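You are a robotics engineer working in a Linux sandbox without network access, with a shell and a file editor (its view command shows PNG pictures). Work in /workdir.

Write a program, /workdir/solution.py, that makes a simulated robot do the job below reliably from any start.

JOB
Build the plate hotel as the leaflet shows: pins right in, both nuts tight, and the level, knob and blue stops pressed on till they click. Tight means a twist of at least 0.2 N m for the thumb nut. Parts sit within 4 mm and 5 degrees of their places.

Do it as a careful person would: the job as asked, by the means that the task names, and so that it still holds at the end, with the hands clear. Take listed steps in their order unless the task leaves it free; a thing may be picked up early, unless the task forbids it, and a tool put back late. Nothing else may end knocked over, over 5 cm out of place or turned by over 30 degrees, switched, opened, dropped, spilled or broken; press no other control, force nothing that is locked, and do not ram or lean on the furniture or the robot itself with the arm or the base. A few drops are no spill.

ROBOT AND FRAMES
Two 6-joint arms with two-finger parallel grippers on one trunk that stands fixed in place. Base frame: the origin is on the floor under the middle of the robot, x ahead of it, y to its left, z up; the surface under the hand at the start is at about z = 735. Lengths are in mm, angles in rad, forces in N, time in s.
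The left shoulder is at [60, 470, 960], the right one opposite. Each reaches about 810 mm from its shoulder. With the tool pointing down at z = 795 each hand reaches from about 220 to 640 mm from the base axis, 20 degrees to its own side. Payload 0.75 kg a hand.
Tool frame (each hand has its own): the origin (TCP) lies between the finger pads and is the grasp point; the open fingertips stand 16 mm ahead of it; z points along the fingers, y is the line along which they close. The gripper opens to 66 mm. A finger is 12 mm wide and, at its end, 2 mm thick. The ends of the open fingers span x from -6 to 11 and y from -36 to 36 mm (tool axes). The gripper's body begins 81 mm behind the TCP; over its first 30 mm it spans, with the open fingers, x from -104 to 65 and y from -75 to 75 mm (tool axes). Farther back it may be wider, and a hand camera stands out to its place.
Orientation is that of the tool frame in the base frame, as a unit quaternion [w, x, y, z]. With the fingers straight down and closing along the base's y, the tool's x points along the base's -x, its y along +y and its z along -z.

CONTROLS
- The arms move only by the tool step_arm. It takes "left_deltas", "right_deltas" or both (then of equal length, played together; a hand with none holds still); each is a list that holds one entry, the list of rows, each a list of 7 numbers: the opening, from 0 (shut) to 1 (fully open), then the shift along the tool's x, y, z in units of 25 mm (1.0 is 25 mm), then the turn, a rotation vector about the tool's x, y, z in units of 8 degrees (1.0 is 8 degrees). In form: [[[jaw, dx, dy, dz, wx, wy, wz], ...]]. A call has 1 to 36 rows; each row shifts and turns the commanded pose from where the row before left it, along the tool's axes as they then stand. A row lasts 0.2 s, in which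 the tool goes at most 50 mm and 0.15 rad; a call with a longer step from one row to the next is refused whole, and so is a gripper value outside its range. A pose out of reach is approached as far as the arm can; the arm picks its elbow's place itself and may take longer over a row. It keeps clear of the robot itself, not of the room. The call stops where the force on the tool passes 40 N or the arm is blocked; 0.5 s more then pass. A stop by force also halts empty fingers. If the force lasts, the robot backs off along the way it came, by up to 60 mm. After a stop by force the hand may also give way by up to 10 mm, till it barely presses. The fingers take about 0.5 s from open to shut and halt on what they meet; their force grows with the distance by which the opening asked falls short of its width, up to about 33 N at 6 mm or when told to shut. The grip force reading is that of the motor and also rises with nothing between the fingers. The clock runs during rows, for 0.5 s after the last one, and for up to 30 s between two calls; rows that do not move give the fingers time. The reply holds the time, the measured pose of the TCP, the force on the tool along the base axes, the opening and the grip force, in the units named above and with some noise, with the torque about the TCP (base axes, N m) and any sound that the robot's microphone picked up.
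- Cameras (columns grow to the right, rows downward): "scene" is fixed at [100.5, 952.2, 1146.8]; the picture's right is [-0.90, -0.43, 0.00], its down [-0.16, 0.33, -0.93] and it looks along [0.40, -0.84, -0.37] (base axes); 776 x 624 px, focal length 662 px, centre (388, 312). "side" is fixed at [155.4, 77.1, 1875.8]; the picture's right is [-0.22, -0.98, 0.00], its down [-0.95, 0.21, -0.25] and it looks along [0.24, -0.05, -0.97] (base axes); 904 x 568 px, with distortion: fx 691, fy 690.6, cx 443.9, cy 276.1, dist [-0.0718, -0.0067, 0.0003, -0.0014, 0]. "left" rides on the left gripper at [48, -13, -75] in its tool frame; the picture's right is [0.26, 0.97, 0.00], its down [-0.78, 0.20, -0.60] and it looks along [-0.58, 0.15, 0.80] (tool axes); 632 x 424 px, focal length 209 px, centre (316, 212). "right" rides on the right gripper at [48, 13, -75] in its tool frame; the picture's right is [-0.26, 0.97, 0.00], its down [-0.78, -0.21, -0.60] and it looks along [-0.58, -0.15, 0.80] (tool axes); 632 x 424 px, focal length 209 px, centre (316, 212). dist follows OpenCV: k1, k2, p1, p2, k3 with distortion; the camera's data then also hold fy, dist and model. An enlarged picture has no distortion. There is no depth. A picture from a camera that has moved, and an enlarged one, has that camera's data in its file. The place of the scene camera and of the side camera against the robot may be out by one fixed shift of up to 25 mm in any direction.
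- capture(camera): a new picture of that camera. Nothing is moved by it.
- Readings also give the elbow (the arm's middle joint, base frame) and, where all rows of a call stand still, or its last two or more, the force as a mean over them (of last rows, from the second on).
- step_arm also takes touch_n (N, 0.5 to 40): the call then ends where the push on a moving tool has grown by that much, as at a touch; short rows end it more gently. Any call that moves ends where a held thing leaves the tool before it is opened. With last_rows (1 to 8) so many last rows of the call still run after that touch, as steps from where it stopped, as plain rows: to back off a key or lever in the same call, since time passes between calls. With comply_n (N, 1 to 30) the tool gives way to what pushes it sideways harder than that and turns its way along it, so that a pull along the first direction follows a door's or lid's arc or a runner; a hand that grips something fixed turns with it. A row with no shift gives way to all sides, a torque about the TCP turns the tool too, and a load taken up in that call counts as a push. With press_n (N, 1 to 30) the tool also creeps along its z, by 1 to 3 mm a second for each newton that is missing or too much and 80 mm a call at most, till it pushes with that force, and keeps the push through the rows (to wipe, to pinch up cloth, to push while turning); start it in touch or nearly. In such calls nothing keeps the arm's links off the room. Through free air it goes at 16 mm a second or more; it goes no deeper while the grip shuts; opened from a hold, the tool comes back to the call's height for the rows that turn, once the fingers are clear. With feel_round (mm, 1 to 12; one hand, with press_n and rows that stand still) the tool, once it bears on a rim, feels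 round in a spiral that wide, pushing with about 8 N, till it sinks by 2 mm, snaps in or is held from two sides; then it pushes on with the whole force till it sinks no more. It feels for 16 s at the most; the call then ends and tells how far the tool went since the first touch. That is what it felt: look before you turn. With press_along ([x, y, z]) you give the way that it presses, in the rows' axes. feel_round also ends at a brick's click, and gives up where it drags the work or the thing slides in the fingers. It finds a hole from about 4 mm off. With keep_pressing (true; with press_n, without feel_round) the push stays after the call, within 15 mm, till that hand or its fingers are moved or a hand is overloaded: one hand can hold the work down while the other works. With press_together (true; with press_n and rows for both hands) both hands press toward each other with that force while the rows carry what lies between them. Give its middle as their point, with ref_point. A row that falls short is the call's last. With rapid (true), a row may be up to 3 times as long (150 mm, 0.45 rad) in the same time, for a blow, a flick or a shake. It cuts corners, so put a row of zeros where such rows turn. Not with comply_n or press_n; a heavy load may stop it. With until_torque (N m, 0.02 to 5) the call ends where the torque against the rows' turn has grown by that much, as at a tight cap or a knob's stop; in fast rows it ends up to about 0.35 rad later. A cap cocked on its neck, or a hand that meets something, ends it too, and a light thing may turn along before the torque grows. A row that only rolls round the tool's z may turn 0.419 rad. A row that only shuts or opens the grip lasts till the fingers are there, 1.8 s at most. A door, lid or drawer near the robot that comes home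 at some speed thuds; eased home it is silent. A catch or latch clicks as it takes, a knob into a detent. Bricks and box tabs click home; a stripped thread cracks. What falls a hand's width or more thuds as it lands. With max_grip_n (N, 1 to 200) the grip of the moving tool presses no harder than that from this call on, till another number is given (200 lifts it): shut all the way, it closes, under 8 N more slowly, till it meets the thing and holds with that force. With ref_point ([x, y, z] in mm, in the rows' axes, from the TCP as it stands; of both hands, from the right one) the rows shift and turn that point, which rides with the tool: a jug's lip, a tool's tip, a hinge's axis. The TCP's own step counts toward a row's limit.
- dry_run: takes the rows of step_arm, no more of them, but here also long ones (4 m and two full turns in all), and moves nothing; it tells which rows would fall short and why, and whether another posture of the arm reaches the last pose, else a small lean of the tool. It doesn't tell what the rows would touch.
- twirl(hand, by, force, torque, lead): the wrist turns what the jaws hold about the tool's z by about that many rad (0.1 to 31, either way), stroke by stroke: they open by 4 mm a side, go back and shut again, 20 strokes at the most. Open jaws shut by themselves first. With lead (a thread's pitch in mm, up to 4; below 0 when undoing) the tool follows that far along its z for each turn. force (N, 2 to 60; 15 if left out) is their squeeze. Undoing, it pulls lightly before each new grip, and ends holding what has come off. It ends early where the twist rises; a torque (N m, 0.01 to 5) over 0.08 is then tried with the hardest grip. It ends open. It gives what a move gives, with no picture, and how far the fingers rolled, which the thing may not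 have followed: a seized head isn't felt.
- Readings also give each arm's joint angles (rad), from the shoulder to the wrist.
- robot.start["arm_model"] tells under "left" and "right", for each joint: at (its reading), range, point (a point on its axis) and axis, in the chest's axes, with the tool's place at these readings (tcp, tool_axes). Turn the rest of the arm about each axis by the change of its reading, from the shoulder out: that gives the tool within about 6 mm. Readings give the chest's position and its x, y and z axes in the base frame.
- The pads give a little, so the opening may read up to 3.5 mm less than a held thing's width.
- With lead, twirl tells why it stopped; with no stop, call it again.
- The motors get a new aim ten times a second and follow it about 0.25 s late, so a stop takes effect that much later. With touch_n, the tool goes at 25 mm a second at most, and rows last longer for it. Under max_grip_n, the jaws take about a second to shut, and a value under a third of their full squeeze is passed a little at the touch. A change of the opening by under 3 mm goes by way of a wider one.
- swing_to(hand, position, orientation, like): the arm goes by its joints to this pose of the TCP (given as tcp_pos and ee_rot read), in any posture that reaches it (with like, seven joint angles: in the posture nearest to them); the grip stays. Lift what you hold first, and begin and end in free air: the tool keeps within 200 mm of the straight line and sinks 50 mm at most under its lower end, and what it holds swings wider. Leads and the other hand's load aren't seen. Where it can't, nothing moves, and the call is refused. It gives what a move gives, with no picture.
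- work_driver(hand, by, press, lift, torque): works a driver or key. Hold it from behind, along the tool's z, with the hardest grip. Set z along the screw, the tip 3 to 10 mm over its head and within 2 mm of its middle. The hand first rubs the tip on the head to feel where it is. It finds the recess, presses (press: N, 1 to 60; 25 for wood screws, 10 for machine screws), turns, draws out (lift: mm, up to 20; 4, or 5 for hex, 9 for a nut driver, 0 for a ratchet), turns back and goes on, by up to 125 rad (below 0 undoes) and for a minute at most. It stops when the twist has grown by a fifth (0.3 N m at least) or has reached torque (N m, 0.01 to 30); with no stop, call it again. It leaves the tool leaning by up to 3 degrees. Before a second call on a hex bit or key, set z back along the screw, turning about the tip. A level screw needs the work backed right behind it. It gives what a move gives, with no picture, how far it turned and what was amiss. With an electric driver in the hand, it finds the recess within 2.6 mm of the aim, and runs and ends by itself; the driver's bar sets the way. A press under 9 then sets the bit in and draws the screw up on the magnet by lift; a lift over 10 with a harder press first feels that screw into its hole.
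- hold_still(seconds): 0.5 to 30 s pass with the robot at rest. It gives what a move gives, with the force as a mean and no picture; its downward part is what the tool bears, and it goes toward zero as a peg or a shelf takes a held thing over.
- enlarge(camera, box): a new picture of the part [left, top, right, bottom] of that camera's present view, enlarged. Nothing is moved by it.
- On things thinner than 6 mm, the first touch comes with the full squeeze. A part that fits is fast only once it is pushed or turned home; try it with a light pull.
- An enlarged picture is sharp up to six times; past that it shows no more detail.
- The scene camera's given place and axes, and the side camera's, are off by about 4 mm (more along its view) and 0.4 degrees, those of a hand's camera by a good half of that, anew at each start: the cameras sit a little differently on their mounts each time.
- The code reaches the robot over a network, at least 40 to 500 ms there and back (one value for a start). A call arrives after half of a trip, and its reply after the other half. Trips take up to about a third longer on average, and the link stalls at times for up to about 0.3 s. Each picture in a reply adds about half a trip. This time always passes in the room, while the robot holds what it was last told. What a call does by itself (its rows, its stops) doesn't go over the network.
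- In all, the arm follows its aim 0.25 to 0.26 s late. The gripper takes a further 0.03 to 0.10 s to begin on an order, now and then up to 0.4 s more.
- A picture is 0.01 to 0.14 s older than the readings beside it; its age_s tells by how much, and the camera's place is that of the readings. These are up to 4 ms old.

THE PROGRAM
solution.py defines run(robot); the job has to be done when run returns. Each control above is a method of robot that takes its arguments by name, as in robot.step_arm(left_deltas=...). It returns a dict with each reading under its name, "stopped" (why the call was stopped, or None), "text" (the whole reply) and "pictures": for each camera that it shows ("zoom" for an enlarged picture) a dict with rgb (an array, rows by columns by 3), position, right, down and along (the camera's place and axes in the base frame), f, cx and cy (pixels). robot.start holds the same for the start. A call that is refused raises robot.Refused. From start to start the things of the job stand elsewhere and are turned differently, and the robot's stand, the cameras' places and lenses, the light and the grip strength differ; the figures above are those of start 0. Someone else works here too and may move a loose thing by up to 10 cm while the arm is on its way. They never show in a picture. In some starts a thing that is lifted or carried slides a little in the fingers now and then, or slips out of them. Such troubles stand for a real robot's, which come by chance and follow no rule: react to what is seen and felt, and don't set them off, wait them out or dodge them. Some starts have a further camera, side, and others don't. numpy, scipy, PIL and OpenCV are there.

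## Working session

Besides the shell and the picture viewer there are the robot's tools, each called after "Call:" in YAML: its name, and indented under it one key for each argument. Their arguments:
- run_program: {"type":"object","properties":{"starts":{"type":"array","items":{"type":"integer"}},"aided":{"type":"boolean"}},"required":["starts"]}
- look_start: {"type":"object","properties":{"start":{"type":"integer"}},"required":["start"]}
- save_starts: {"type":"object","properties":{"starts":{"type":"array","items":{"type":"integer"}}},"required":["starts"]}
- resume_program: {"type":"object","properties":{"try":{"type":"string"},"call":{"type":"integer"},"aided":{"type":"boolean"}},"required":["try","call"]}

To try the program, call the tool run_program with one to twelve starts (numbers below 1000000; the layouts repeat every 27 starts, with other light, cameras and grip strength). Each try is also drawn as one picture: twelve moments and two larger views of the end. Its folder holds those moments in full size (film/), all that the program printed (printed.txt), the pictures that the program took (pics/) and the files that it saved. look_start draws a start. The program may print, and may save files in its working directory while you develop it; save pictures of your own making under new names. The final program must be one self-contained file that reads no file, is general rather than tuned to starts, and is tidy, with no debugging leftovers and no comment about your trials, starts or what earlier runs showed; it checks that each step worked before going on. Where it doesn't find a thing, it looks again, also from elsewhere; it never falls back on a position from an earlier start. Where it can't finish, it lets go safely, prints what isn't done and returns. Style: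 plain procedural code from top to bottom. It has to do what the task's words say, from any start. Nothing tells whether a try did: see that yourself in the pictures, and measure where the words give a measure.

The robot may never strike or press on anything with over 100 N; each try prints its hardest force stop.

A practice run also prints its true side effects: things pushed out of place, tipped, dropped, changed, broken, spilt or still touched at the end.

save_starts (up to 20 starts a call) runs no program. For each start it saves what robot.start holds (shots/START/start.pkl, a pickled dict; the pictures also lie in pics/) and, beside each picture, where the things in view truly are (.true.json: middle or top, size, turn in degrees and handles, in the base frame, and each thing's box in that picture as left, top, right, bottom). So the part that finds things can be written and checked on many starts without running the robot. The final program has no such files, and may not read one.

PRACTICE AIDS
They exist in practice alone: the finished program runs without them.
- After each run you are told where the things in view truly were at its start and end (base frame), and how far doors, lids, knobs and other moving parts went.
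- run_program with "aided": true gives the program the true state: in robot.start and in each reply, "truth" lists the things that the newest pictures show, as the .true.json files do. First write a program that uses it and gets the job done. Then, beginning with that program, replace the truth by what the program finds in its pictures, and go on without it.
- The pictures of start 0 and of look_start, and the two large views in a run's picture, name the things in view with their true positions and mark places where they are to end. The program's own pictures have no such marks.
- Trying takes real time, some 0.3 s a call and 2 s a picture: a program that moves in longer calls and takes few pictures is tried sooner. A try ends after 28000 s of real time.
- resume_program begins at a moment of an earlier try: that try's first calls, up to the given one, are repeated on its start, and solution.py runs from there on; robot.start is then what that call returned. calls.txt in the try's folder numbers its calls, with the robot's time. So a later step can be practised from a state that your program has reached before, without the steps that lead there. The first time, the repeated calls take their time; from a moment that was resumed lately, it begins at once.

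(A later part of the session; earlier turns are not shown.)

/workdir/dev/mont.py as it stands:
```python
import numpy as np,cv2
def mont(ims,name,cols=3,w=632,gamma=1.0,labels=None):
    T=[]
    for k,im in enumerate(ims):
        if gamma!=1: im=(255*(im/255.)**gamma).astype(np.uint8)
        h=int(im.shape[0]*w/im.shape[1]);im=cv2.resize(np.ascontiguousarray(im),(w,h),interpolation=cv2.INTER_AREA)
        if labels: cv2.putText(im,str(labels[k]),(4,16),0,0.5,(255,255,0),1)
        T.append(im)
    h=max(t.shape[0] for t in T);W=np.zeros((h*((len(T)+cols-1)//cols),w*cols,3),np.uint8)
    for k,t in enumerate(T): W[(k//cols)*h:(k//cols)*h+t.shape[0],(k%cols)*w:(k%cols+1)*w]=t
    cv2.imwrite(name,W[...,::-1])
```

Call:
run_program:
  starts: [166,167,168,169,170,171,175,190]

```text
start 166: the program ran to its end; ended at 1655 s after 975 calls; force stops 0; side effects: none; picture: runs/056_start166/film.png
truly, at the start (base frame, mm): hotel foot middle [455.0, -30.0, 762.0], turned -90.0 degrees; slotted upright middle [481.0, 298.0, 747.0], turned -10.0 degrees; locking pin middle [305.0, 153.0, 743.0], turned -110.0 degrees; plate nest middle [324.0, 245.0, 755.0], turned -97.0 degrees; plate nest middle [325.0, 445.0, 755.0], turned -62.0 degrees; slotted upright middle [485.0, -339.0, 747.0], turned 180.0 degrees; locking pin middle [292.0, -170.0, 743.0], turned -80.0 degrees; plate nest middle [338.0, -276.0, 755.0], turned -99.0 degrees; plate nest middle [343.0, -453.0, 755.0], turned 77.0 degrees; tie bar middle [270.0, -44.0, 746.0], turned -71.0 degrees; target post middle [649.0, -155.0, 764.0], turned 139.0 degrees; camera target middle [669.0, -485.0, 771.0], turned -30.0 degrees; thumb nut middle [605.0, 167.0, 744.0], turned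 -45.0 degrees; plate stop middle [550.0, 256.0, 744.0], turned -95.0 degrees; plate stop middle [560.0, 206.0, 744.0], turned 173.0 degrees; thumb nut middle [680.0, -249.0, 744.0], turned 10.0 degrees
truly, at the end (base frame, mm): hotel foot middle [455.0, -30.0, 762.0], turned -90.0 degrees; slotted upright middle [524.0, 30.0, 853.0], turned -90.0 degrees; locking pin middle [513.0, 30.0, 768.0], turned -91.0 degrees; plate nest middle [437.0, 30.0, 816.0], turned -90.0 degrees; plate nest middle [435.0, 29.0, 886.0], turned -90.0 degrees; slotted upright middle [524.0, -90.0, 853.0], turned -90.0 degrees; locking pin middle [515.0, -91.0, 768.0], turned -88.0 degrees; plate nest middle [435.0, -90.0, 886.0], turned -90.0 degrees; plate nest middle [437.0, -90.0, 816.0], turned -90.0 degrees; tie bar middle [527.0, -29.0, 945.0], turned -89.0 degrees; target post middle [774.0, -50.0, 748.0], turned 162.0 degrees; camera target middle [669.0, -485.0, 771.0], turned -30.0 degrees; thumb nut middle [527.0, 30.0, 953.0], turned -79.0 degrees; plate stop middle [362.0, 30.0, 833.0], turned 52.0 degrees; plate stop middle [360.0, 30.0, 903.0], turned 112.0 degrees; thumb nut middle [527.0, -90.0, 953.0], turned 24.0 degrees
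Not done: post and the steps after it.

start 167: the program ran to its end; ended at 1629 s after 1061 calls; force stops 0; side effects: none; picture: runs/056_start167/film.png
truly, at the start (base frame, mm): hotel foot middle [455.0, -30.0, 762.0], turned -90.0 degrees; slotted upright middle [496.0, 264.0, 747.0], turned 4.0 degrees; locking pin middle [296.0, 148.0, 743.0], turned -91.0 degrees; plate nest middle [322.0, 246.0, 755.0], turned 75.0 degrees; plate nest middle [320.0, 443.0, 755.0], turned 5.0 degrees; slotted upright middle [491.0, -324.0, 747.0], turned 180.0 degrees; locking pin middle [303.0, -189.0, 743.0], turned -81.0 degrees; plate nest middle [334.0, -305.0, 755.0], turned -114.0 degrees; plate nest middle [332.0, -505.0, 755.0], turned -77.0 degrees; tie bar middle [268.0, -45.0, 746.0], turned -97.0 degrees; target post middle [485.0, -537.0, 764.0], turned -66.0 degrees; camera target middle [572.0, -422.0, 771.0], turned -4.0 degrees; thumb nut middle [617.0, 118.0, 744.0], turned -43.0 degrees; plate stop middle [570.0, 168.0, 744.0], turned -2.0 degrees; plate stop middle [586.0, 301.0, 744.0], turned -94.0 degrees; thumb nut middle [550.0, -269.0, 744.0], turned -145.0 degrees
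truly, at the end (base frame, mm): hotel foot middle [455.0, -30.0, 762.0], turned -90.0 degrees; slotted upright middle [524.0, 30.0, 853.0], turned -90.0 degrees; locking pin middle [514.0, 30.0, 768.0], turned -92.0 degrees; plate nest middle [437.0, 30.0, 816.0], turned -90.0 degrees; plate nest middle [435.0, 29.0, 886.0], turned -90.0 degrees; slotted upright middle [524.0, -90.0, 853.0], turned -90.0 degrees; locking pin middle [514.0, -91.0, 768.0], turned -88.0 degrees; plate nest middle [437.0, -90.0, 816.0], turned -90.0 degrees; plate nest middle [435.0, -90.0, 886.0], turned -90.0 degrees; tie bar middle [527.0, -30.0, 945.0], turned 91.0 degrees; target post middle [395.0, -168.0, 778.0], turned -90.0 degrees; camera target middle [394.0, -168.0, 823.0], turned 90.0 degrees; thumb nut middle [527.0, 30.0, 953.0], turned -50.0 degrees; plate stop middle [360.0, 29.0, 903.0], turned -39.0 degrees; plate stop middle [362.0, 30.0, 833.0], turned -136.0 degrees; thumb nut middle [527.0, -90.0, 953.0], turned -12.0 degrees
The plate hotel is built.

start 168: the program ran to its end; ended at 1585 s after 958 calls; force stops 0; side effects: none; picture: runs/056_start168/film.png
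truly, at the start (base frame, mm): hotel foot middle [405.0, 20.0, 762.0], turned -90.0 degrees; slotted upright middle [445.0, 347.0, 747.0], turned -6.0 degrees; locking pin middle [252.0, 143.0, 743.0], turned -85.0 degrees; plate nest middle [306.0, 257.0, 755.0], turned -95.0 degrees; plate nest middle [276.0, 403.0, 755.0], turned 93.0 degrees; slotted upright middle [463.0, -281.0, 747.0], turned -177.0 degrees; locking pin middle [253.0, -146.0, 743.0], turned -90.0 degrees; plate nest middle [306.0, -223.0, 755.0], turned -88.0 degrees; plate nest middle [255.0, -404.0, 755.0], turned -4.0 degrees; tie bar middle [220.0, 12.0, 746.0], turned 106.0 degrees; target post middle [561.0, -517.0, 764.0], turned 87.0 degrees; camera target middle [594.0, -431.0, 771.0], turned -37.0 degrees; thumb nut middle [545.0, 196.0, 744.0], turned -82.0 degrees; plate stop middle [526.0, 252.0, 744.0], turned -103.0 degrees; plate stop middle [529.0, 327.0, 744.0], turned -173.0 degrees; thumb nut middle [612.0, -80.0, 744.0], turned -40.0 degrees
truly, at the end (base frame, mm): hotel foot middle [405.0, 20.0, 762.0], turned -90.0 degrees; slotted upright middle [474.0, 80.0, 853.0], turned -90.0 degrees; locking pin middle [465.0, 79.0, 768.0], turned -88.0 degrees; plate nest middle [386.0, 79.0, 886.0], turned -90.0 degrees; plate nest middle [387.0, 79.0, 816.0], turned -90.0 degrees; slotted upright middle [474.0, -40.0, 853.0], turned -90.0 degrees; locking pin middle [465.0, -40.0, 768.0], turned -89.0 degrees; plate nest middle [387.0, -40.0, 816.0], turned -90.0 degrees; plate nest middle [386.0, -40.0, 886.0], turned -90.0 degrees; tie bar middle [476.0, 20.0, 945.0], turned 90.0 degrees; target post middle [345.0, -118.0, 778.0], turned 90.0 degrees; camera target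 middle [345.0, -118.0, 823.0], turned -90.0 degrees; thumb nut middle [477.0, 80.0, 953.0], turned -129.0 degrees; plate stop middle [312.0, 79.0, 833.0], turned -58.0 degrees; plate stop middle [311.0, 79.0, 903.0], turned -124.0 degrees; thumb nut middle [477.0, -40.0, 953.0], turned -95.0 degrees
The plate hotel is built.

start 169: the program ran to its end; ended at 1939 s after 996 calls; force stops 0; side effects: none; picture: runs/056_start169/film.png
truly, at the start (base frame, mm): hotel foot middle [455.0, -30.0, 762.0], turned -90.0 degrees; slotted upright middle [485.0, 279.0, 747.0], turned 0.0 degrees; locking pin middle [304.0, 123.0, 743.0], turned -96.0 degrees; plate nest middle [331.0, 223.0, 755.0], turned -92.0 degrees; plate nest middle [346.0, 397.0, 755.0], turned 125.0 degrees; slotted upright middle [483.0, -332.0, 747.0], turned -178.0 degrees; locking pin middle [269.0, -152.0, 743.0], turned -80.0 degrees; plate nest middle [337.0, -279.0, 755.0], turned -83.0 degrees; plate nest middle [333.0, -422.0, 755.0], turned -88.0 degrees; tie bar middle [264.0, -23.0, 746.0], turned -87.0 degrees; target post middle [323.0, -544.0, 764.0], turned 31.0 degrees; camera target middle [479.0, -499.0, 771.0], turned 32.0 degrees; thumb nut middle [572.0, 182.0, 744.0], turned 62.0 degrees; plate stop middle [614.0, 134.0, 744.0], turned -172.0 degrees; plate stop middle [569.0, 227.0, 744.0], turned 112.0 degrees; thumb nut middle [607.0, -150.0, 744.0], turned -173.0 degrees
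truly, at the end (base frame, mm): hotel foot middle [455.0, -30.0, 762.0], turned -90.0 degrees; slotted upright middle [524.0, 30.0, 853.0], turned -90.0 degrees; locking pin middle [515.0, 30.0, 768.0], turned -89.0 degrees; plate nest middle [435.0, 29.0, 886.0], turned -90.0 degrees; plate nest middle [437.0, 30.0, 816.0], turned -90.0 degrees; slotted upright middle [524.0, -90.0, 853.0], turned -90.0 degrees; locking pin middle [514.0, -89.0, 768.0], turned -93.0 degrees; plate nest middle [437.0, -89.0, 816.0], turned -90.0 degrees; plate nest middle [435.0, -90.0, 886.0], turned -90.0 degrees; tie bar middle [526.0, -31.0, 945.0], turned -90.0 degrees; target post middle [395.0, -168.0, 778.0], turned -90.0 degrees; camera target middle [395.0, -168.0, 823.0], turned -90.0 degrees; thumb nut middle [527.0, 30.0, 953.0], turned 83.0 degrees; plate stop middle [360.0, 29.0, 903.0], turned 150.0 degrees; plate stop middle [362.0, 30.0, 833.0], turned -6.0 degrees; thumb nut middle [527.0, -90.0, 953.0], turned 116.0 degrees
The plate hotel is built.

start 170: the program ran to its end; ended at 1674 s after 1003 calls; force stops 0; side effects: none; picture: runs/056_start170/film.png
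truly, at the start (base frame, mm): hotel foot middle [455.0, -30.0, 762.0], turned -90.0 degrees; slotted upright middle [481.0, 294.0, 747.0], turned 2.0 degrees; locking pin middle [281.0, 91.0, 743.0], turned -79.0 degrees; plate nest middle [321.0, 250.0, 755.0], turned -81.0 degrees; plate nest middle [335.0, 446.0, 755.0], turned -97.0 degrees; slotted upright middle [498.0, -322.0, 747.0], turned -177.0 degrees; locking pin middle [295.0, -193.0, 743.0], turned -77.0 degrees; plate nest middle [328.0, -290.0, 755.0], turned -89.0 degrees; plate nest middle [340.0, -487.0, 755.0], turned -49.0 degrees; tie bar middle [276.0, -45.0, 746.0], turned -95.0 degrees; target post middle [755.0, -477.0, 764.0], turned -97.0 degrees; camera target middle [538.0, -517.0, 771.0], turned 22.0 degrees; thumb nut middle [613.0, 84.0, 744.0], turned -151.0 degrees; plate stop middle [566.0, 196.0, 744.0], turned 162.0 degrees; plate stop middle [539.0, 263.0, 744.0], turned 176.0 degrees; thumb nut middle [632.0, -156.0, 744.0], turned -121.0 degrees
truly, at the end (base frame, mm): hotel foot middle [455.0, -30.0, 762.0], turned -90.0 degrees; slotted upright middle [524.0, 30.0, 853.0], turned -90.0 degrees; locking pin middle [515.0, 29.0, 768.0], turned -88.0 degrees; plate nest middle [437.0, 29.0, 816.0], turned -90.0 degrees; plate nest middle [436.0, 30.0, 886.0], turned -90.0 degrees; slotted upright middle [524.0, -90.0, 853.0], turned -90.0 degrees; locking pin middle [515.0, -90.0, 768.0], turned -89.0 degrees; plate nest middle [436.0, -90.0, 886.0], turned -90.0 degrees; plate nest middle [437.0, -89.0, 816.0], turned -90.0 degrees; tie bar middle [527.0, -30.0, 945.0], turned -90.0 degrees; target post middle [396.0, -168.0, 778.0], turned -90.0 degrees; camera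 target middle [396.0, -168.0, 823.0], turned 90.0 degrees; thumb nut middle [527.0, 30.0, 953.0], turned -175.0 degrees; plate stop middle [361.0, 30.0, 903.0], turned 0.0 degrees; plate stop middle [362.0, 29.0, 833.0], turned -157.0 degrees; thumb nut middle [527.0, -90.0, 953.0], turned -176.0 degrees
The plate hotel is built.

start 171: the program ran to its end; ended at 1586 s after 986 calls; force stops 0; side effects: none; picture: runs/056_start171/film.png
truly, at the start (base frame, mm): hotel foot middle [455.0, -30.0, 762.0], turned -90.0 degrees; slotted upright middle [521.0, 261.0, 747.0], turned 5.0 degrees; locking pin middle [297.0, 138.0, 743.0], turned -90.0 degrees; plate nest middle [363.0, 236.0, 755.0], turned -89.0 degrees; plate nest middle [341.0, 389.0, 755.0], turned 121.0 degrees; slotted upright middle [469.0, -322.0, 747.0], turned -179.0 degrees; locking pin middle [299.0, -148.0, 743.0], turned -90.0 degrees; plate nest middle [336.0, -275.0, 755.0], turned -85.0 degrees; plate nest middle [312.0, -423.0, 755.0], turned -90.0 degrees; tie bar middle [265.0, -12.0, 746.0], turned -76.0 degrees; target post middle [401.0, -557.0, 764.0], turned 175.0 degrees; camera target middle [464.0, -468.0, 771.0], turned -1.0 degrees; thumb nut middle [603.0, 122.0, 744.0], turned 31.0 degrees; plate stop middle [586.0, 243.0, 744.0], turned -77.0 degrees; plate stop middle [613.0, 171.0, 744.0], turned 99.0 degrees; thumb nut middle [581.0, -282.0, 744.0], turned 179.0 degrees
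truly, at the end (base frame, mm): hotel foot middle [455.0, -30.0, 762.0], turned -90.0 degrees; slotted upright middle [524.0, 30.0, 853.0], turned -90.0 degrees; locking pin middle [515.0, 29.0, 768.0], turned -88.0 degrees; plate nest middle [435.0, 30.0, 886.0], turned -90.0 degrees; plate nest middle [437.0, 30.0, 816.0], turned -90.0 degrees; slotted upright middle [524.0, -90.0, 853.0], turned -90.0 degrees; locking pin middle [515.0, -89.0, 768.0], turned -91.0 degrees; plate nest middle [437.0, -90.0, 816.0], turned -90.0 degrees; plate nest middle [436.0, -90.0, 886.0], turned -90.0 degrees; tie bar middle [527.0, -30.0, 945.0], turned -89.0 degrees; target post middle [395.0, -169.0, 778.0], turned 90.0 degrees; camera target middle [395.0, -169.0, 823.0], turned 90.0 degrees; thumb nut middle [527.0, 30.0, 953.0], turned 17.0 degrees; plate stop middle [362.0, 30.0, 833.0], turned 146.0 degrees; plate stop middle [361.0, 30.0, 903.0], turned 62.0 degrees; thumb nut middle [527.0, -90.0, 953.0], turned 178.0 degrees
The plate hotel is built.

start 175: the program ran to its end; ended at 1476 s after 991 calls; force stops 0; side effects: none; picture: runs/056_start175/film.png
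truly, at the start (base frame, mm): hotel foot middle [455.0, -30.0, 762.0], turned -90.0 degrees; slotted upright middle [501.0, 277.0, 747.0], turned 10.0 degrees; locking pin middle [296.0, 100.0, 743.0], turned -89.0 degrees; plate nest middle [312.0, 215.0, 755.0], turned 79.0 degrees; plate nest middle [338.0, 386.0, 755.0], turned -47.0 degrees; slotted upright middle [484.0, -388.0, 747.0], turned 180.0 degrees; locking pin middle [296.0, -176.0, 743.0], turned -82.0 degrees; plate nest middle [332.0, -298.0, 755.0], turned -114.0 degrees; plate nest middle [323.0, -457.0, 755.0], turned -100.0 degrees; tie bar middle [296.0, -55.0, 746.0], turned -75.0 degrees; target post middle [573.0, -535.0, 764.0], turned 76.0 degrees; camera target middle [502.0, -529.0, 771.0], turned -11.0 degrees; thumb nut middle [604.0, 129.0, 744.0], turned -158.0 degrees; plate stop middle [633.0, 217.0, 744.0], turned 95.0 degrees; plate stop middle [675.0, 237.0, 744.0], turned 164.0 degrees; thumb nut middle [610.0, -99.0, 744.0], turned -125.0 degrees
truly, at the end (base frame, mm): hotel foot middle [455.0, -30.0, 762.0], turned -90.0 degrees; slotted upright middle [524.0, 30.0, 853.0], turned -90.0 degrees; locking pin middle [514.0, 29.0, 768.0], turned -88.0 degrees; plate nest middle [437.0, 30.0, 816.0], turned -90.0 degrees; plate nest middle [436.0, 29.0, 886.0], turned -90.0 degrees; slotted upright middle [524.0, -90.0, 853.0], turned -90.0 degrees; locking pin middle [513.0, -90.0, 768.0], turned -90.0 degrees; plate nest middle [437.0, -89.0, 816.0], turned -90.0 degrees; plate nest middle [435.0, -89.0, 886.0], turned -90.0 degrees; tie bar middle [526.0, -29.0, 945.0], turned -91.0 degrees; target post middle [395.0, -168.0, 778.0], turned -90.0 degrees; camera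 target middle [396.0, -167.0, 823.0], turned 90.0 degrees; thumb nut middle [527.0, 30.0, 953.0], turned 163.0 degrees; plate stop middle [362.0, 29.0, 834.0], turned 96.0 degrees; plate stop middle [361.0, 29.0, 904.0], turned 116.0 degrees; thumb nut middle [527.0, -90.0, 953.0], turned 161.0 degrees
The plate hotel is built.

start 190: the program ran to its end; ended at 454 s after 222 calls; force stops 0; side effects: none; picture: runs/056_start190/film.png
truly, at the start (base frame, mm): hotel foot middle [405.0, 20.0, 762.0], turned -90.0 degrees; slotted upright middle [442.0, 319.0, 747.0], turned -5.0 degrees; locking pin middle [226.0, 148.0, 743.0], turned -106.0 degrees; plate nest middle [287.0, 248.0, 755.0], turned -90.0 degrees; plate nest middle [313.0, 506.0, 755.0], turned 3.0 degrees; slotted upright middle [449.0, -278.0, 747.0], turned -179.0 degrees; locking pin middle [229.0, -118.0, 743.0], turned -76.0 degrees; plate nest middle [280.0, -272.0, 755.0], turned -75.0 degrees; plate nest middle [313.0, -473.0, 755.0], turned 134.0 degrees; tie bar middle [202.0, 11.0, 746.0], turned -83.0 degrees; target post middle [581.0, 73.0, 764.0], turned 78.0 degrees; camera target middle [590.0, -393.0, 771.0], turned 13.0 degrees; thumb nut middle [584.0, 134.0, 744.0], turned 9.0 degrees; plate stop middle [586.0, 336.0, 744.0], turned -46.0 degrees; plate stop middle [505.0, 379.0, 744.0], turned -52.0 degrees; thumb nut middle [572.0, -139.0, 744.0], turned 177.0 degrees
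truly, at the end (base frame, mm): hotel foot middle [405.0, 20.0, 762.0], turned -90.0 degrees; slotted upright middle [475.0, 80.0, 853.0], turned -90.0 degrees; locking pin middle [465.0, 80.0, 768.0], turned -90.0 degrees; plate nest middle [287.0, 248.0, 755.0], turned -90.0 degrees; plate nest middle [313.0, 506.0, 755.0], turned 3.0 degrees; slotted upright middle [475.0, -40.0, 853.0], turned -90.0 degrees; locking pin middle [229.0, -118.0, 743.0], turned -76.0 degrees; plate nest middle [280.0, -272.0, 755.0], turned -75.0 degrees; plate nest middle [313.0, -473.0, 755.0], turned 134.0 degrees; tie bar middle [379.0, 312.0, 746.0], turned 6.0 degrees; target post middle [246.0, 18.0, 764.0], turned -82.0 degrees; camera target middle [590.0, -393.0, 771.0], turned 13.0 degrees; thumb nut middle [584.0, 134.0, 744.0], turned 9.0 degrees; plate stop middle [586.0, 336.0, 744.0], turned -46.0 degrees; plate stop middle [505.0, 379.0, 744.0], turned -52.0 degrees; thumb nut middle [572.0, -139.0, 744.0], turned 177.0 degrees
Not done: pins and the steps after it.
```

```bash
cd /workdir; grep -c . /tmp/m3.txt; grep -E "FAIL|LEFT:\['" /tmp/m3.txt | cut -c1-330; echo; for v in 043 044 045 055 056; do for d in runs/${v}_*; do echo -n "$(basename $d) $(date -r $d/calls.txt +%H:%M); "; done; echo; done; tail -100 runs/056_start166/calls.txt | cut -c1-60 | paste - - - -; cat dev/pc.py
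```

```text
205
046_start121 s309 [454. -25.] -89 nut>[ 646. -207.] nut>[ 623. -192.] stop>[ 606. -136.] bar>[ 533. -250.] pin>[ 574. -372.] pin>[407. 347.] haul4 |13s LEFT:['stop'] pin>[373. 304.] pin>[ 630. -432.] nest>[ 317. -454.] stop>[ 614. -378.] 24s
046_start121 s354 [454. -25.] -89 nut>[ 663. -237.] nut>[ 620. -192.] stop>[ 757. -375.] bar>[ 582. -307.] pin>[ 658. -259.] pin>[423. 346.] haul4 pin>[ 587. -431.] |12s LEFT:['stop'] pin>[395. 324.] nest>[ 339. -419.] stop>[ 542. -441.] 20s

043_start2 00:00; 043_start3 00:00; 043_start5 00:00; 043_start7 00:00; 
044_start102 00:00; 044_start103 00:00; 044_start104 00:00; 044_start105 00:00; 044_start106 00:00; 044_start107 00:00; 044_start108 00:00; 044_start109 00:00; 
045_start110 00:00; 045_start111 00:00; 045_start112 00:00; 045_start113 00:00; 045_start114 00:00; 045_start115 00:00; 045_start116 00:00; 045_start117 00:00; 
055_start158 00:00; 055_start159 00:00; 055_start160 00:00; 055_start161 00:00; 055_start162 00:00; 055_start163 00:00; 055_start164 00:00; 055_start165 00:00; 
056_start166 00:00; 056_start167 00:00; 056_start168 00:00; 056_start169 00:00; 056_start170 00:00; 056_start171 00:00; 056_start175 00:00; 056_start190 00:00; 
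876 1475.6 s step_arm	877 1476.7 s step_arm	878 1479.1 s step_arm	879 1479.3 s capture
880 1479.7 s enlarge	881 1482.1 s step_arm	882 1484.2 s step_arm	883 1486.4 s step_arm
884 1487.5 s step_arm	885 1489.9 s step_arm	886 1490.1 s capture	887 1490.5 s enlarge
888 1495.8 s step_arm	889 1500.0 s step_arm	890 1500.2 s capture	891 1500.6 s enlarge
892 1502.5 s step_arm	893 1503.8 s step_arm	894 1505.0 s step_arm	895 1506.1 s step_arm
896 1507.3 s step_arm	897 1509.5 s step_arm	898 1509.7 s capture	899 1510.0 s enlarge
900 1514.6 s step_arm	901 1514.9 s capture	902 1515.2 s enlarge	903 1517.3 s step_arm
904 1517.5 s capture	905 1517.8 s enlarge	906 1519.5 s step_arm	907 1520.7 s step_arm
908 1521.8 s step_arm	909 1523.0 s step_arm	910 1524.1 s step_arm	911 1526.5 s step_arm
912 1527.6 s step_arm	913 1527.8 s capture	914 1528.2 s enlarge	915 1530.1 s step_arm
916 1530.3 s capture	917 1530.7 s enlarge	918 1532.4 s step_arm	919 1533.6 s step_arm
920 1534.7 s step_arm	921 1535.9 s step_arm	922 1538.2 s step_arm	923 1538.5 s capture
924 1538.8 s enlarge	925 1541.3 s step_arm	926 1543.5 s step_arm	927 1544.6 s step_arm
928 1547.0 s step_arm	929 1547.2 s capture	930 1547.6 s enlarge	931 1556.0 s step_arm
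932 1556.3 s capture	933 1556.7 s enlarge	934 1558.8 s step_arm	935 1560.1 s step_arm
936 1561.3 s step_arm	937 1562.4 s step_arm	938 1564.1 s step_arm	939 1566.2 s step_arm
940 1566.5 s capture	941 1566.8 s enlarge	942 1578.2 s step_arm	943 1581.7 s step_arm
944 1584.0 s step_arm	945 1589.4 s step_arm	946 1589.7 s enlarge	947 1590.0 s enlarge
948 1594.5 s step_arm	949 1594.8 s enlarge	950 1595.1 s enlarge	951 1598.3 s step_arm
952 1598.5 s enlarge	953 1598.9 s enlarge	954 1602.8 s step_arm	955 1603.0 s enlarge
956 1603.3 s enlarge	957 1607.3 s step_arm	958 1607.5 s enlarge	959 1607.8 s enlarge
960 1615.3 s step_arm	961 1615.5 s capture	962 1615.9 s enlarge	963 1621.8 s step_arm
964 1622.0 s enlarge	965 1622.4 s enlarge	966 1627.6 s step_arm	967 1627.8 s enlarge
968 1628.2 s enlarge	969 1638.0 s step_arm	970 1638.2 s enlarge	971 1638.5 s enlarge
972 1644.0 s step_arm	973 1644.2 s capture	974 1644.5 s enlarge	975 1655.3 s step_arm
"""python dev/pc.py run call... -> v/a.png"""
import sys,glob,os,cv2
sys.path.insert(0,'/workdir/dev')
from mont import mont
D=f'/workdir/runs/{sys.argv[1]}/'
calls=[int(l.split()[0]) for l in open(D+'calls.txt') if l.split()[3] in('capture','enlarge')]
files=sorted((f for f in glob.glob(D+'pics/*.png') if not os.path.basename(f).startswith('000')),key=lambda f:int(os.path.basename(f).split('_')[0]))
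m=dict(zip(calls,files));ns=[int(n) for n in sys.argv[2:] if int(n) in m]
mont([cv2.imread(m[n])[...,::-1] for n in ns],'/workdir/v/a.png',cols=3 if len(ns)>4 else 2,w=500 if len(ns)>4 else 632,gamma=0.8,labels=[str(n) for n in ns])
```

View /workdir/runs/056_start166/film.png

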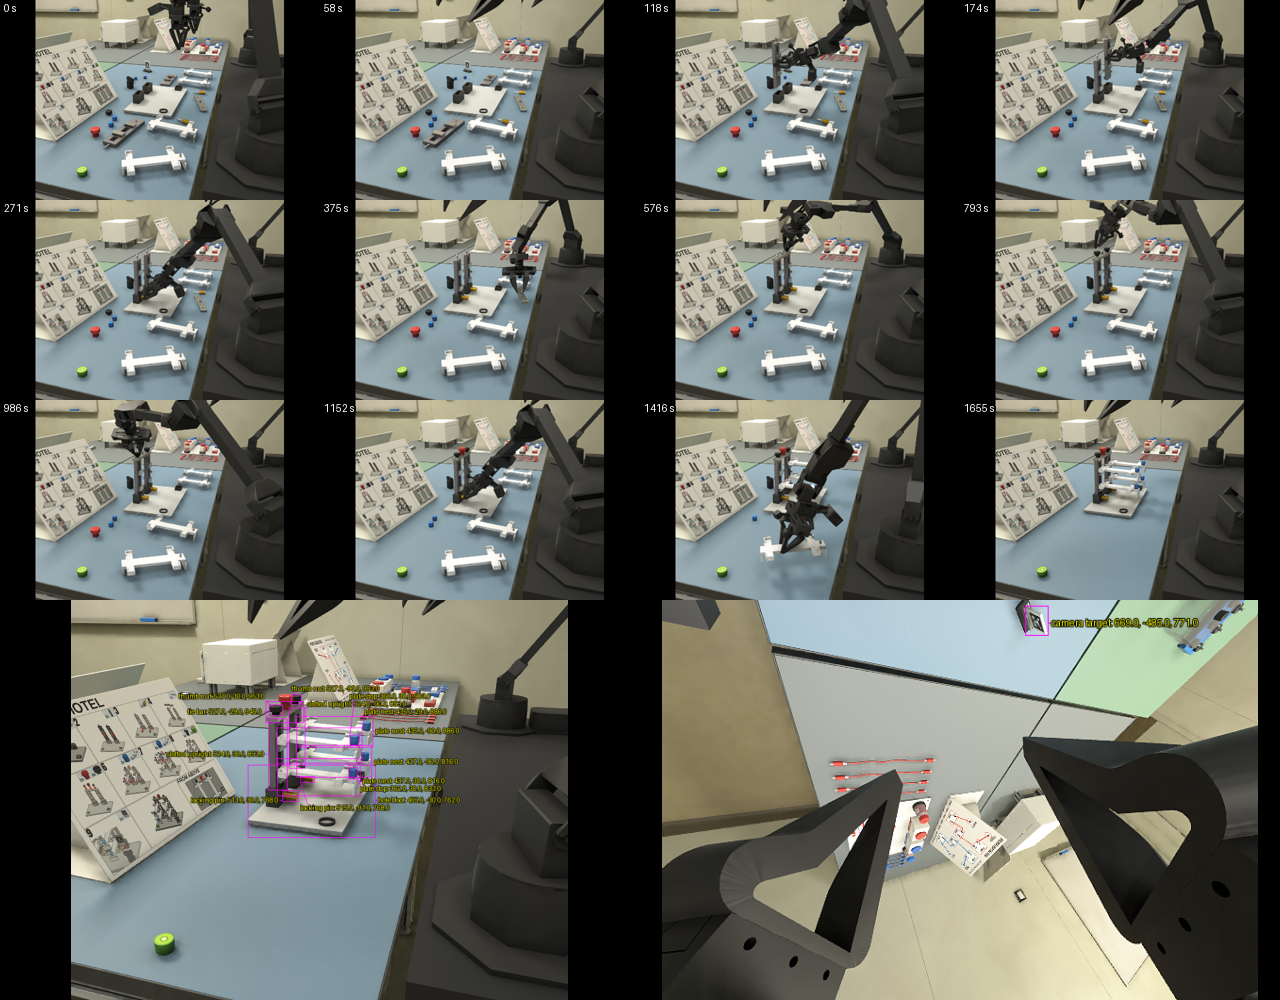

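View /workdir/runs/056_start190/film.png

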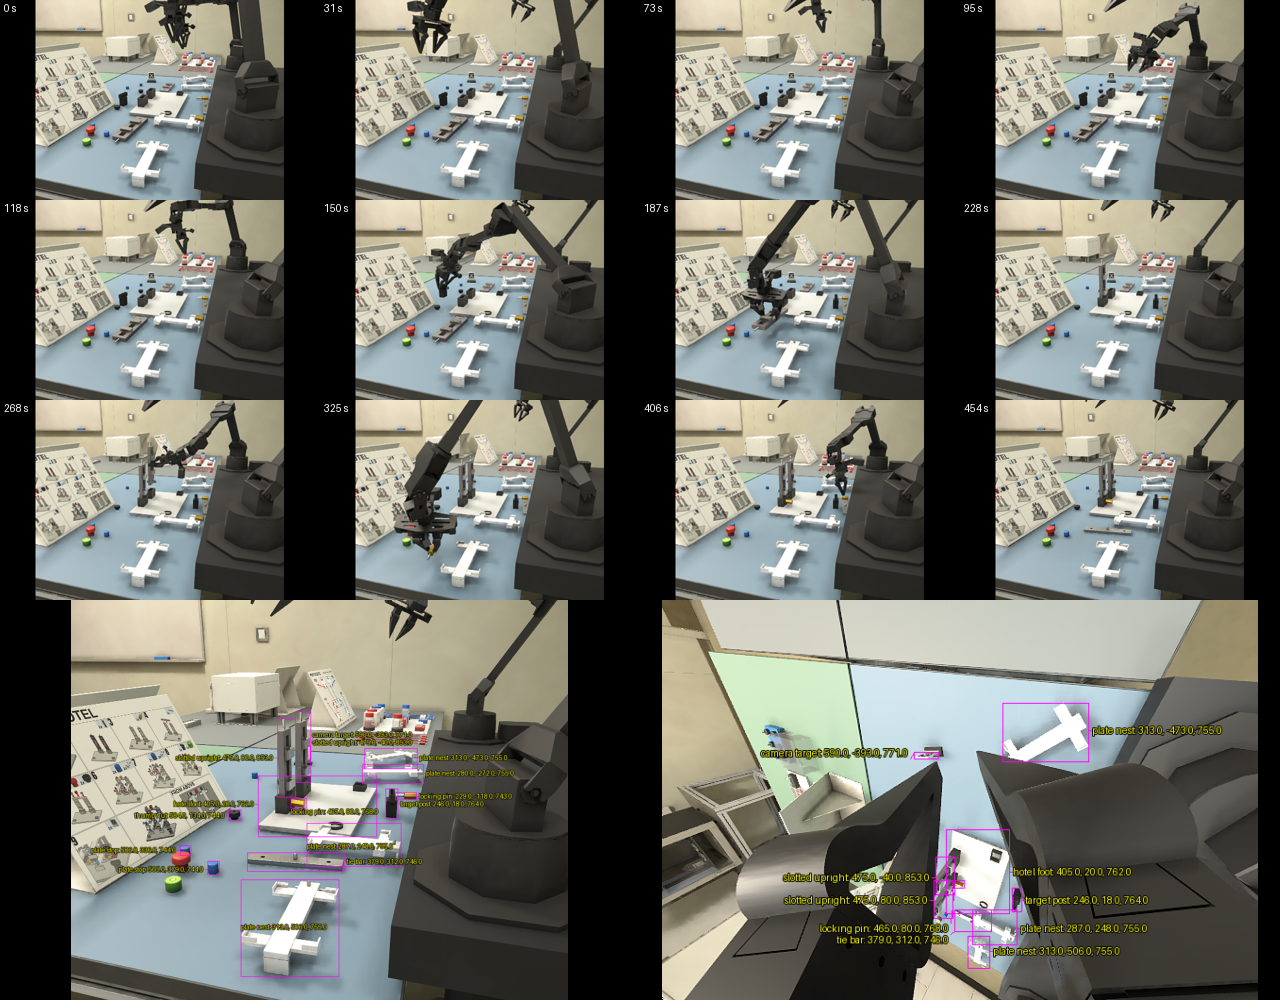

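```bash
cd /workdir && sed -n '30,222p' runs/056_start190/calls.txt | sed 's/ s / /;s/step_arm/S/;s/capture/C/;s/enlarge/E/' | tr '\n' ';'; python dev/pc.py 056_start166 932 933 940 941 961 974; cp v/a.png v/b166.png
```

```text
30 95.4 S;31 95.9 E;32 96.5 E;33 102.3 S;34 102.7 E;35 103.4 E;36 107.2 S;37 107.7 E;38 108.3 E;39 111.9 S;40 112.4 E;41 113.0 E;42 117.7 S;43 118.2 E;44 118.8 E;45 133.9 S;46 139.4 S;47 139.8 C;48 140.5 E;49 142.8 S;50 144.3 S;51 145.7 S;52 147.6 S;53 149.9 S;54 150.4 C;55 151.1 E;56 158.8 S;57 159.2 C;58 159.8 E;59 162.0 S;60 163.3 S;61 164.7 S;62 167.1 S;63 168.4 S;64 169.8 S;65 172.3 S;66 172.8 C;67 173.4 E;68 178.1 S;69 178.5 C;70 179.2 E;71 181.7 S;72 183.2 S;73 185.1 S;74 187.5 S;75 187.9 C;76 188.6 E;77 195.9 S;78 196.4 C;79 197.1 E;80 199.5 S;81 200.0 C;82 200.6 E;83 202.7 S;84 205.4 S;85 205.8 C;86 206.5 E;87 210.6 S;88 212.9 S;89 214.3 S;90 214.7 C;91 215.4 E;92 217.4 S;93 219.9 S;94 220.4 C;95 221.0 E;96 227.7 S;97 232.9 S;98 233.3 C;99 234.0 E;100 237.8 S;101 238.2 C;102 238.9 E;103 239.9 E;104 240.6 E;105 243.6 S;106 244.1 E;107 244.7 E;108 248.6 S;109 249.0 C;110 249.7 E;111 252.5 S;112 254.0 S;113 255.4 S;114 257.2 S;115 259.6 S;116 260.0 C;117 260.7 E;118 267.9 S;119 268.4 C;120 269.0 E;121 271.6 S;122 272.1 C;123 272.7 E;124 274.7 S;125 276.1 S;126 277.4 S;127 280.1 S;128 280.5 C;129 281.2 E;130 285.2 S;131 287.5 S;132 288.9 S;133 289.3 C;134 290.0 E;135 291.9 S;136 294.5 S;137 294.9 C;138 295.6 E;139 302.6 S;140 308.7 S;141 309.1 C;142 309.8 E;143 312.1 S;144 313.7 S;145 315.0 S;146 317.4 S;147 317.8 C;148 318.5 E;149 325.0 S;150 325.4 C;151 326.1 E;152 328.3 S;153 329.6 S;154 331.0 S;155 333.3 S;156 334.7 S;157 336.1 S;158 338.6 S;159 339.1 C;160 339.7 E;161 344.2 S;162 344.6 C;163 345.3 E;164 347.7 S;165 349.3 S;166 350.6 S;167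 353.0 S;168 353.4 C;169 354.1 E;170 359.8 S;171 360.3 C;172 360.9 E;173 363.2 S;174 363.7 C;175 364.3 E;176 366.2 S;177 367.6 S;178 370.3 S;179 370.8 C;180 371.4 E;181 374.7 S;182 377.3 S;183 378.6 S;184 379.1 C;185 379.7 E;186 381.9 S;187 384.4 S;188 384.9 C;189 385.6 E;190 391.2 S;191 397.3 S;192 397.7 C;193 398.4 E;194 400.7 S;195 401.9 S;196 403.5 S;197 406.1 S;198 406.5 C;199 407.2 E;200 413.4 S;201 418.8 S;202 419.2 C;203 419.9 E;204 422.4 S;205 423.9 S;206 425.3 S;207 427.7 S;208 428.1 C;209 428.8 E;210 434.4 S;211 434.8 C;212 435.5 E;213 437.6 S;214 438.9 S;215 440.2 S;216 442.6 S;217 443.9 S;218 445.6 S;219 448.2 S;220 448.6 C;221 449.3 E;222 453.4 S;
```

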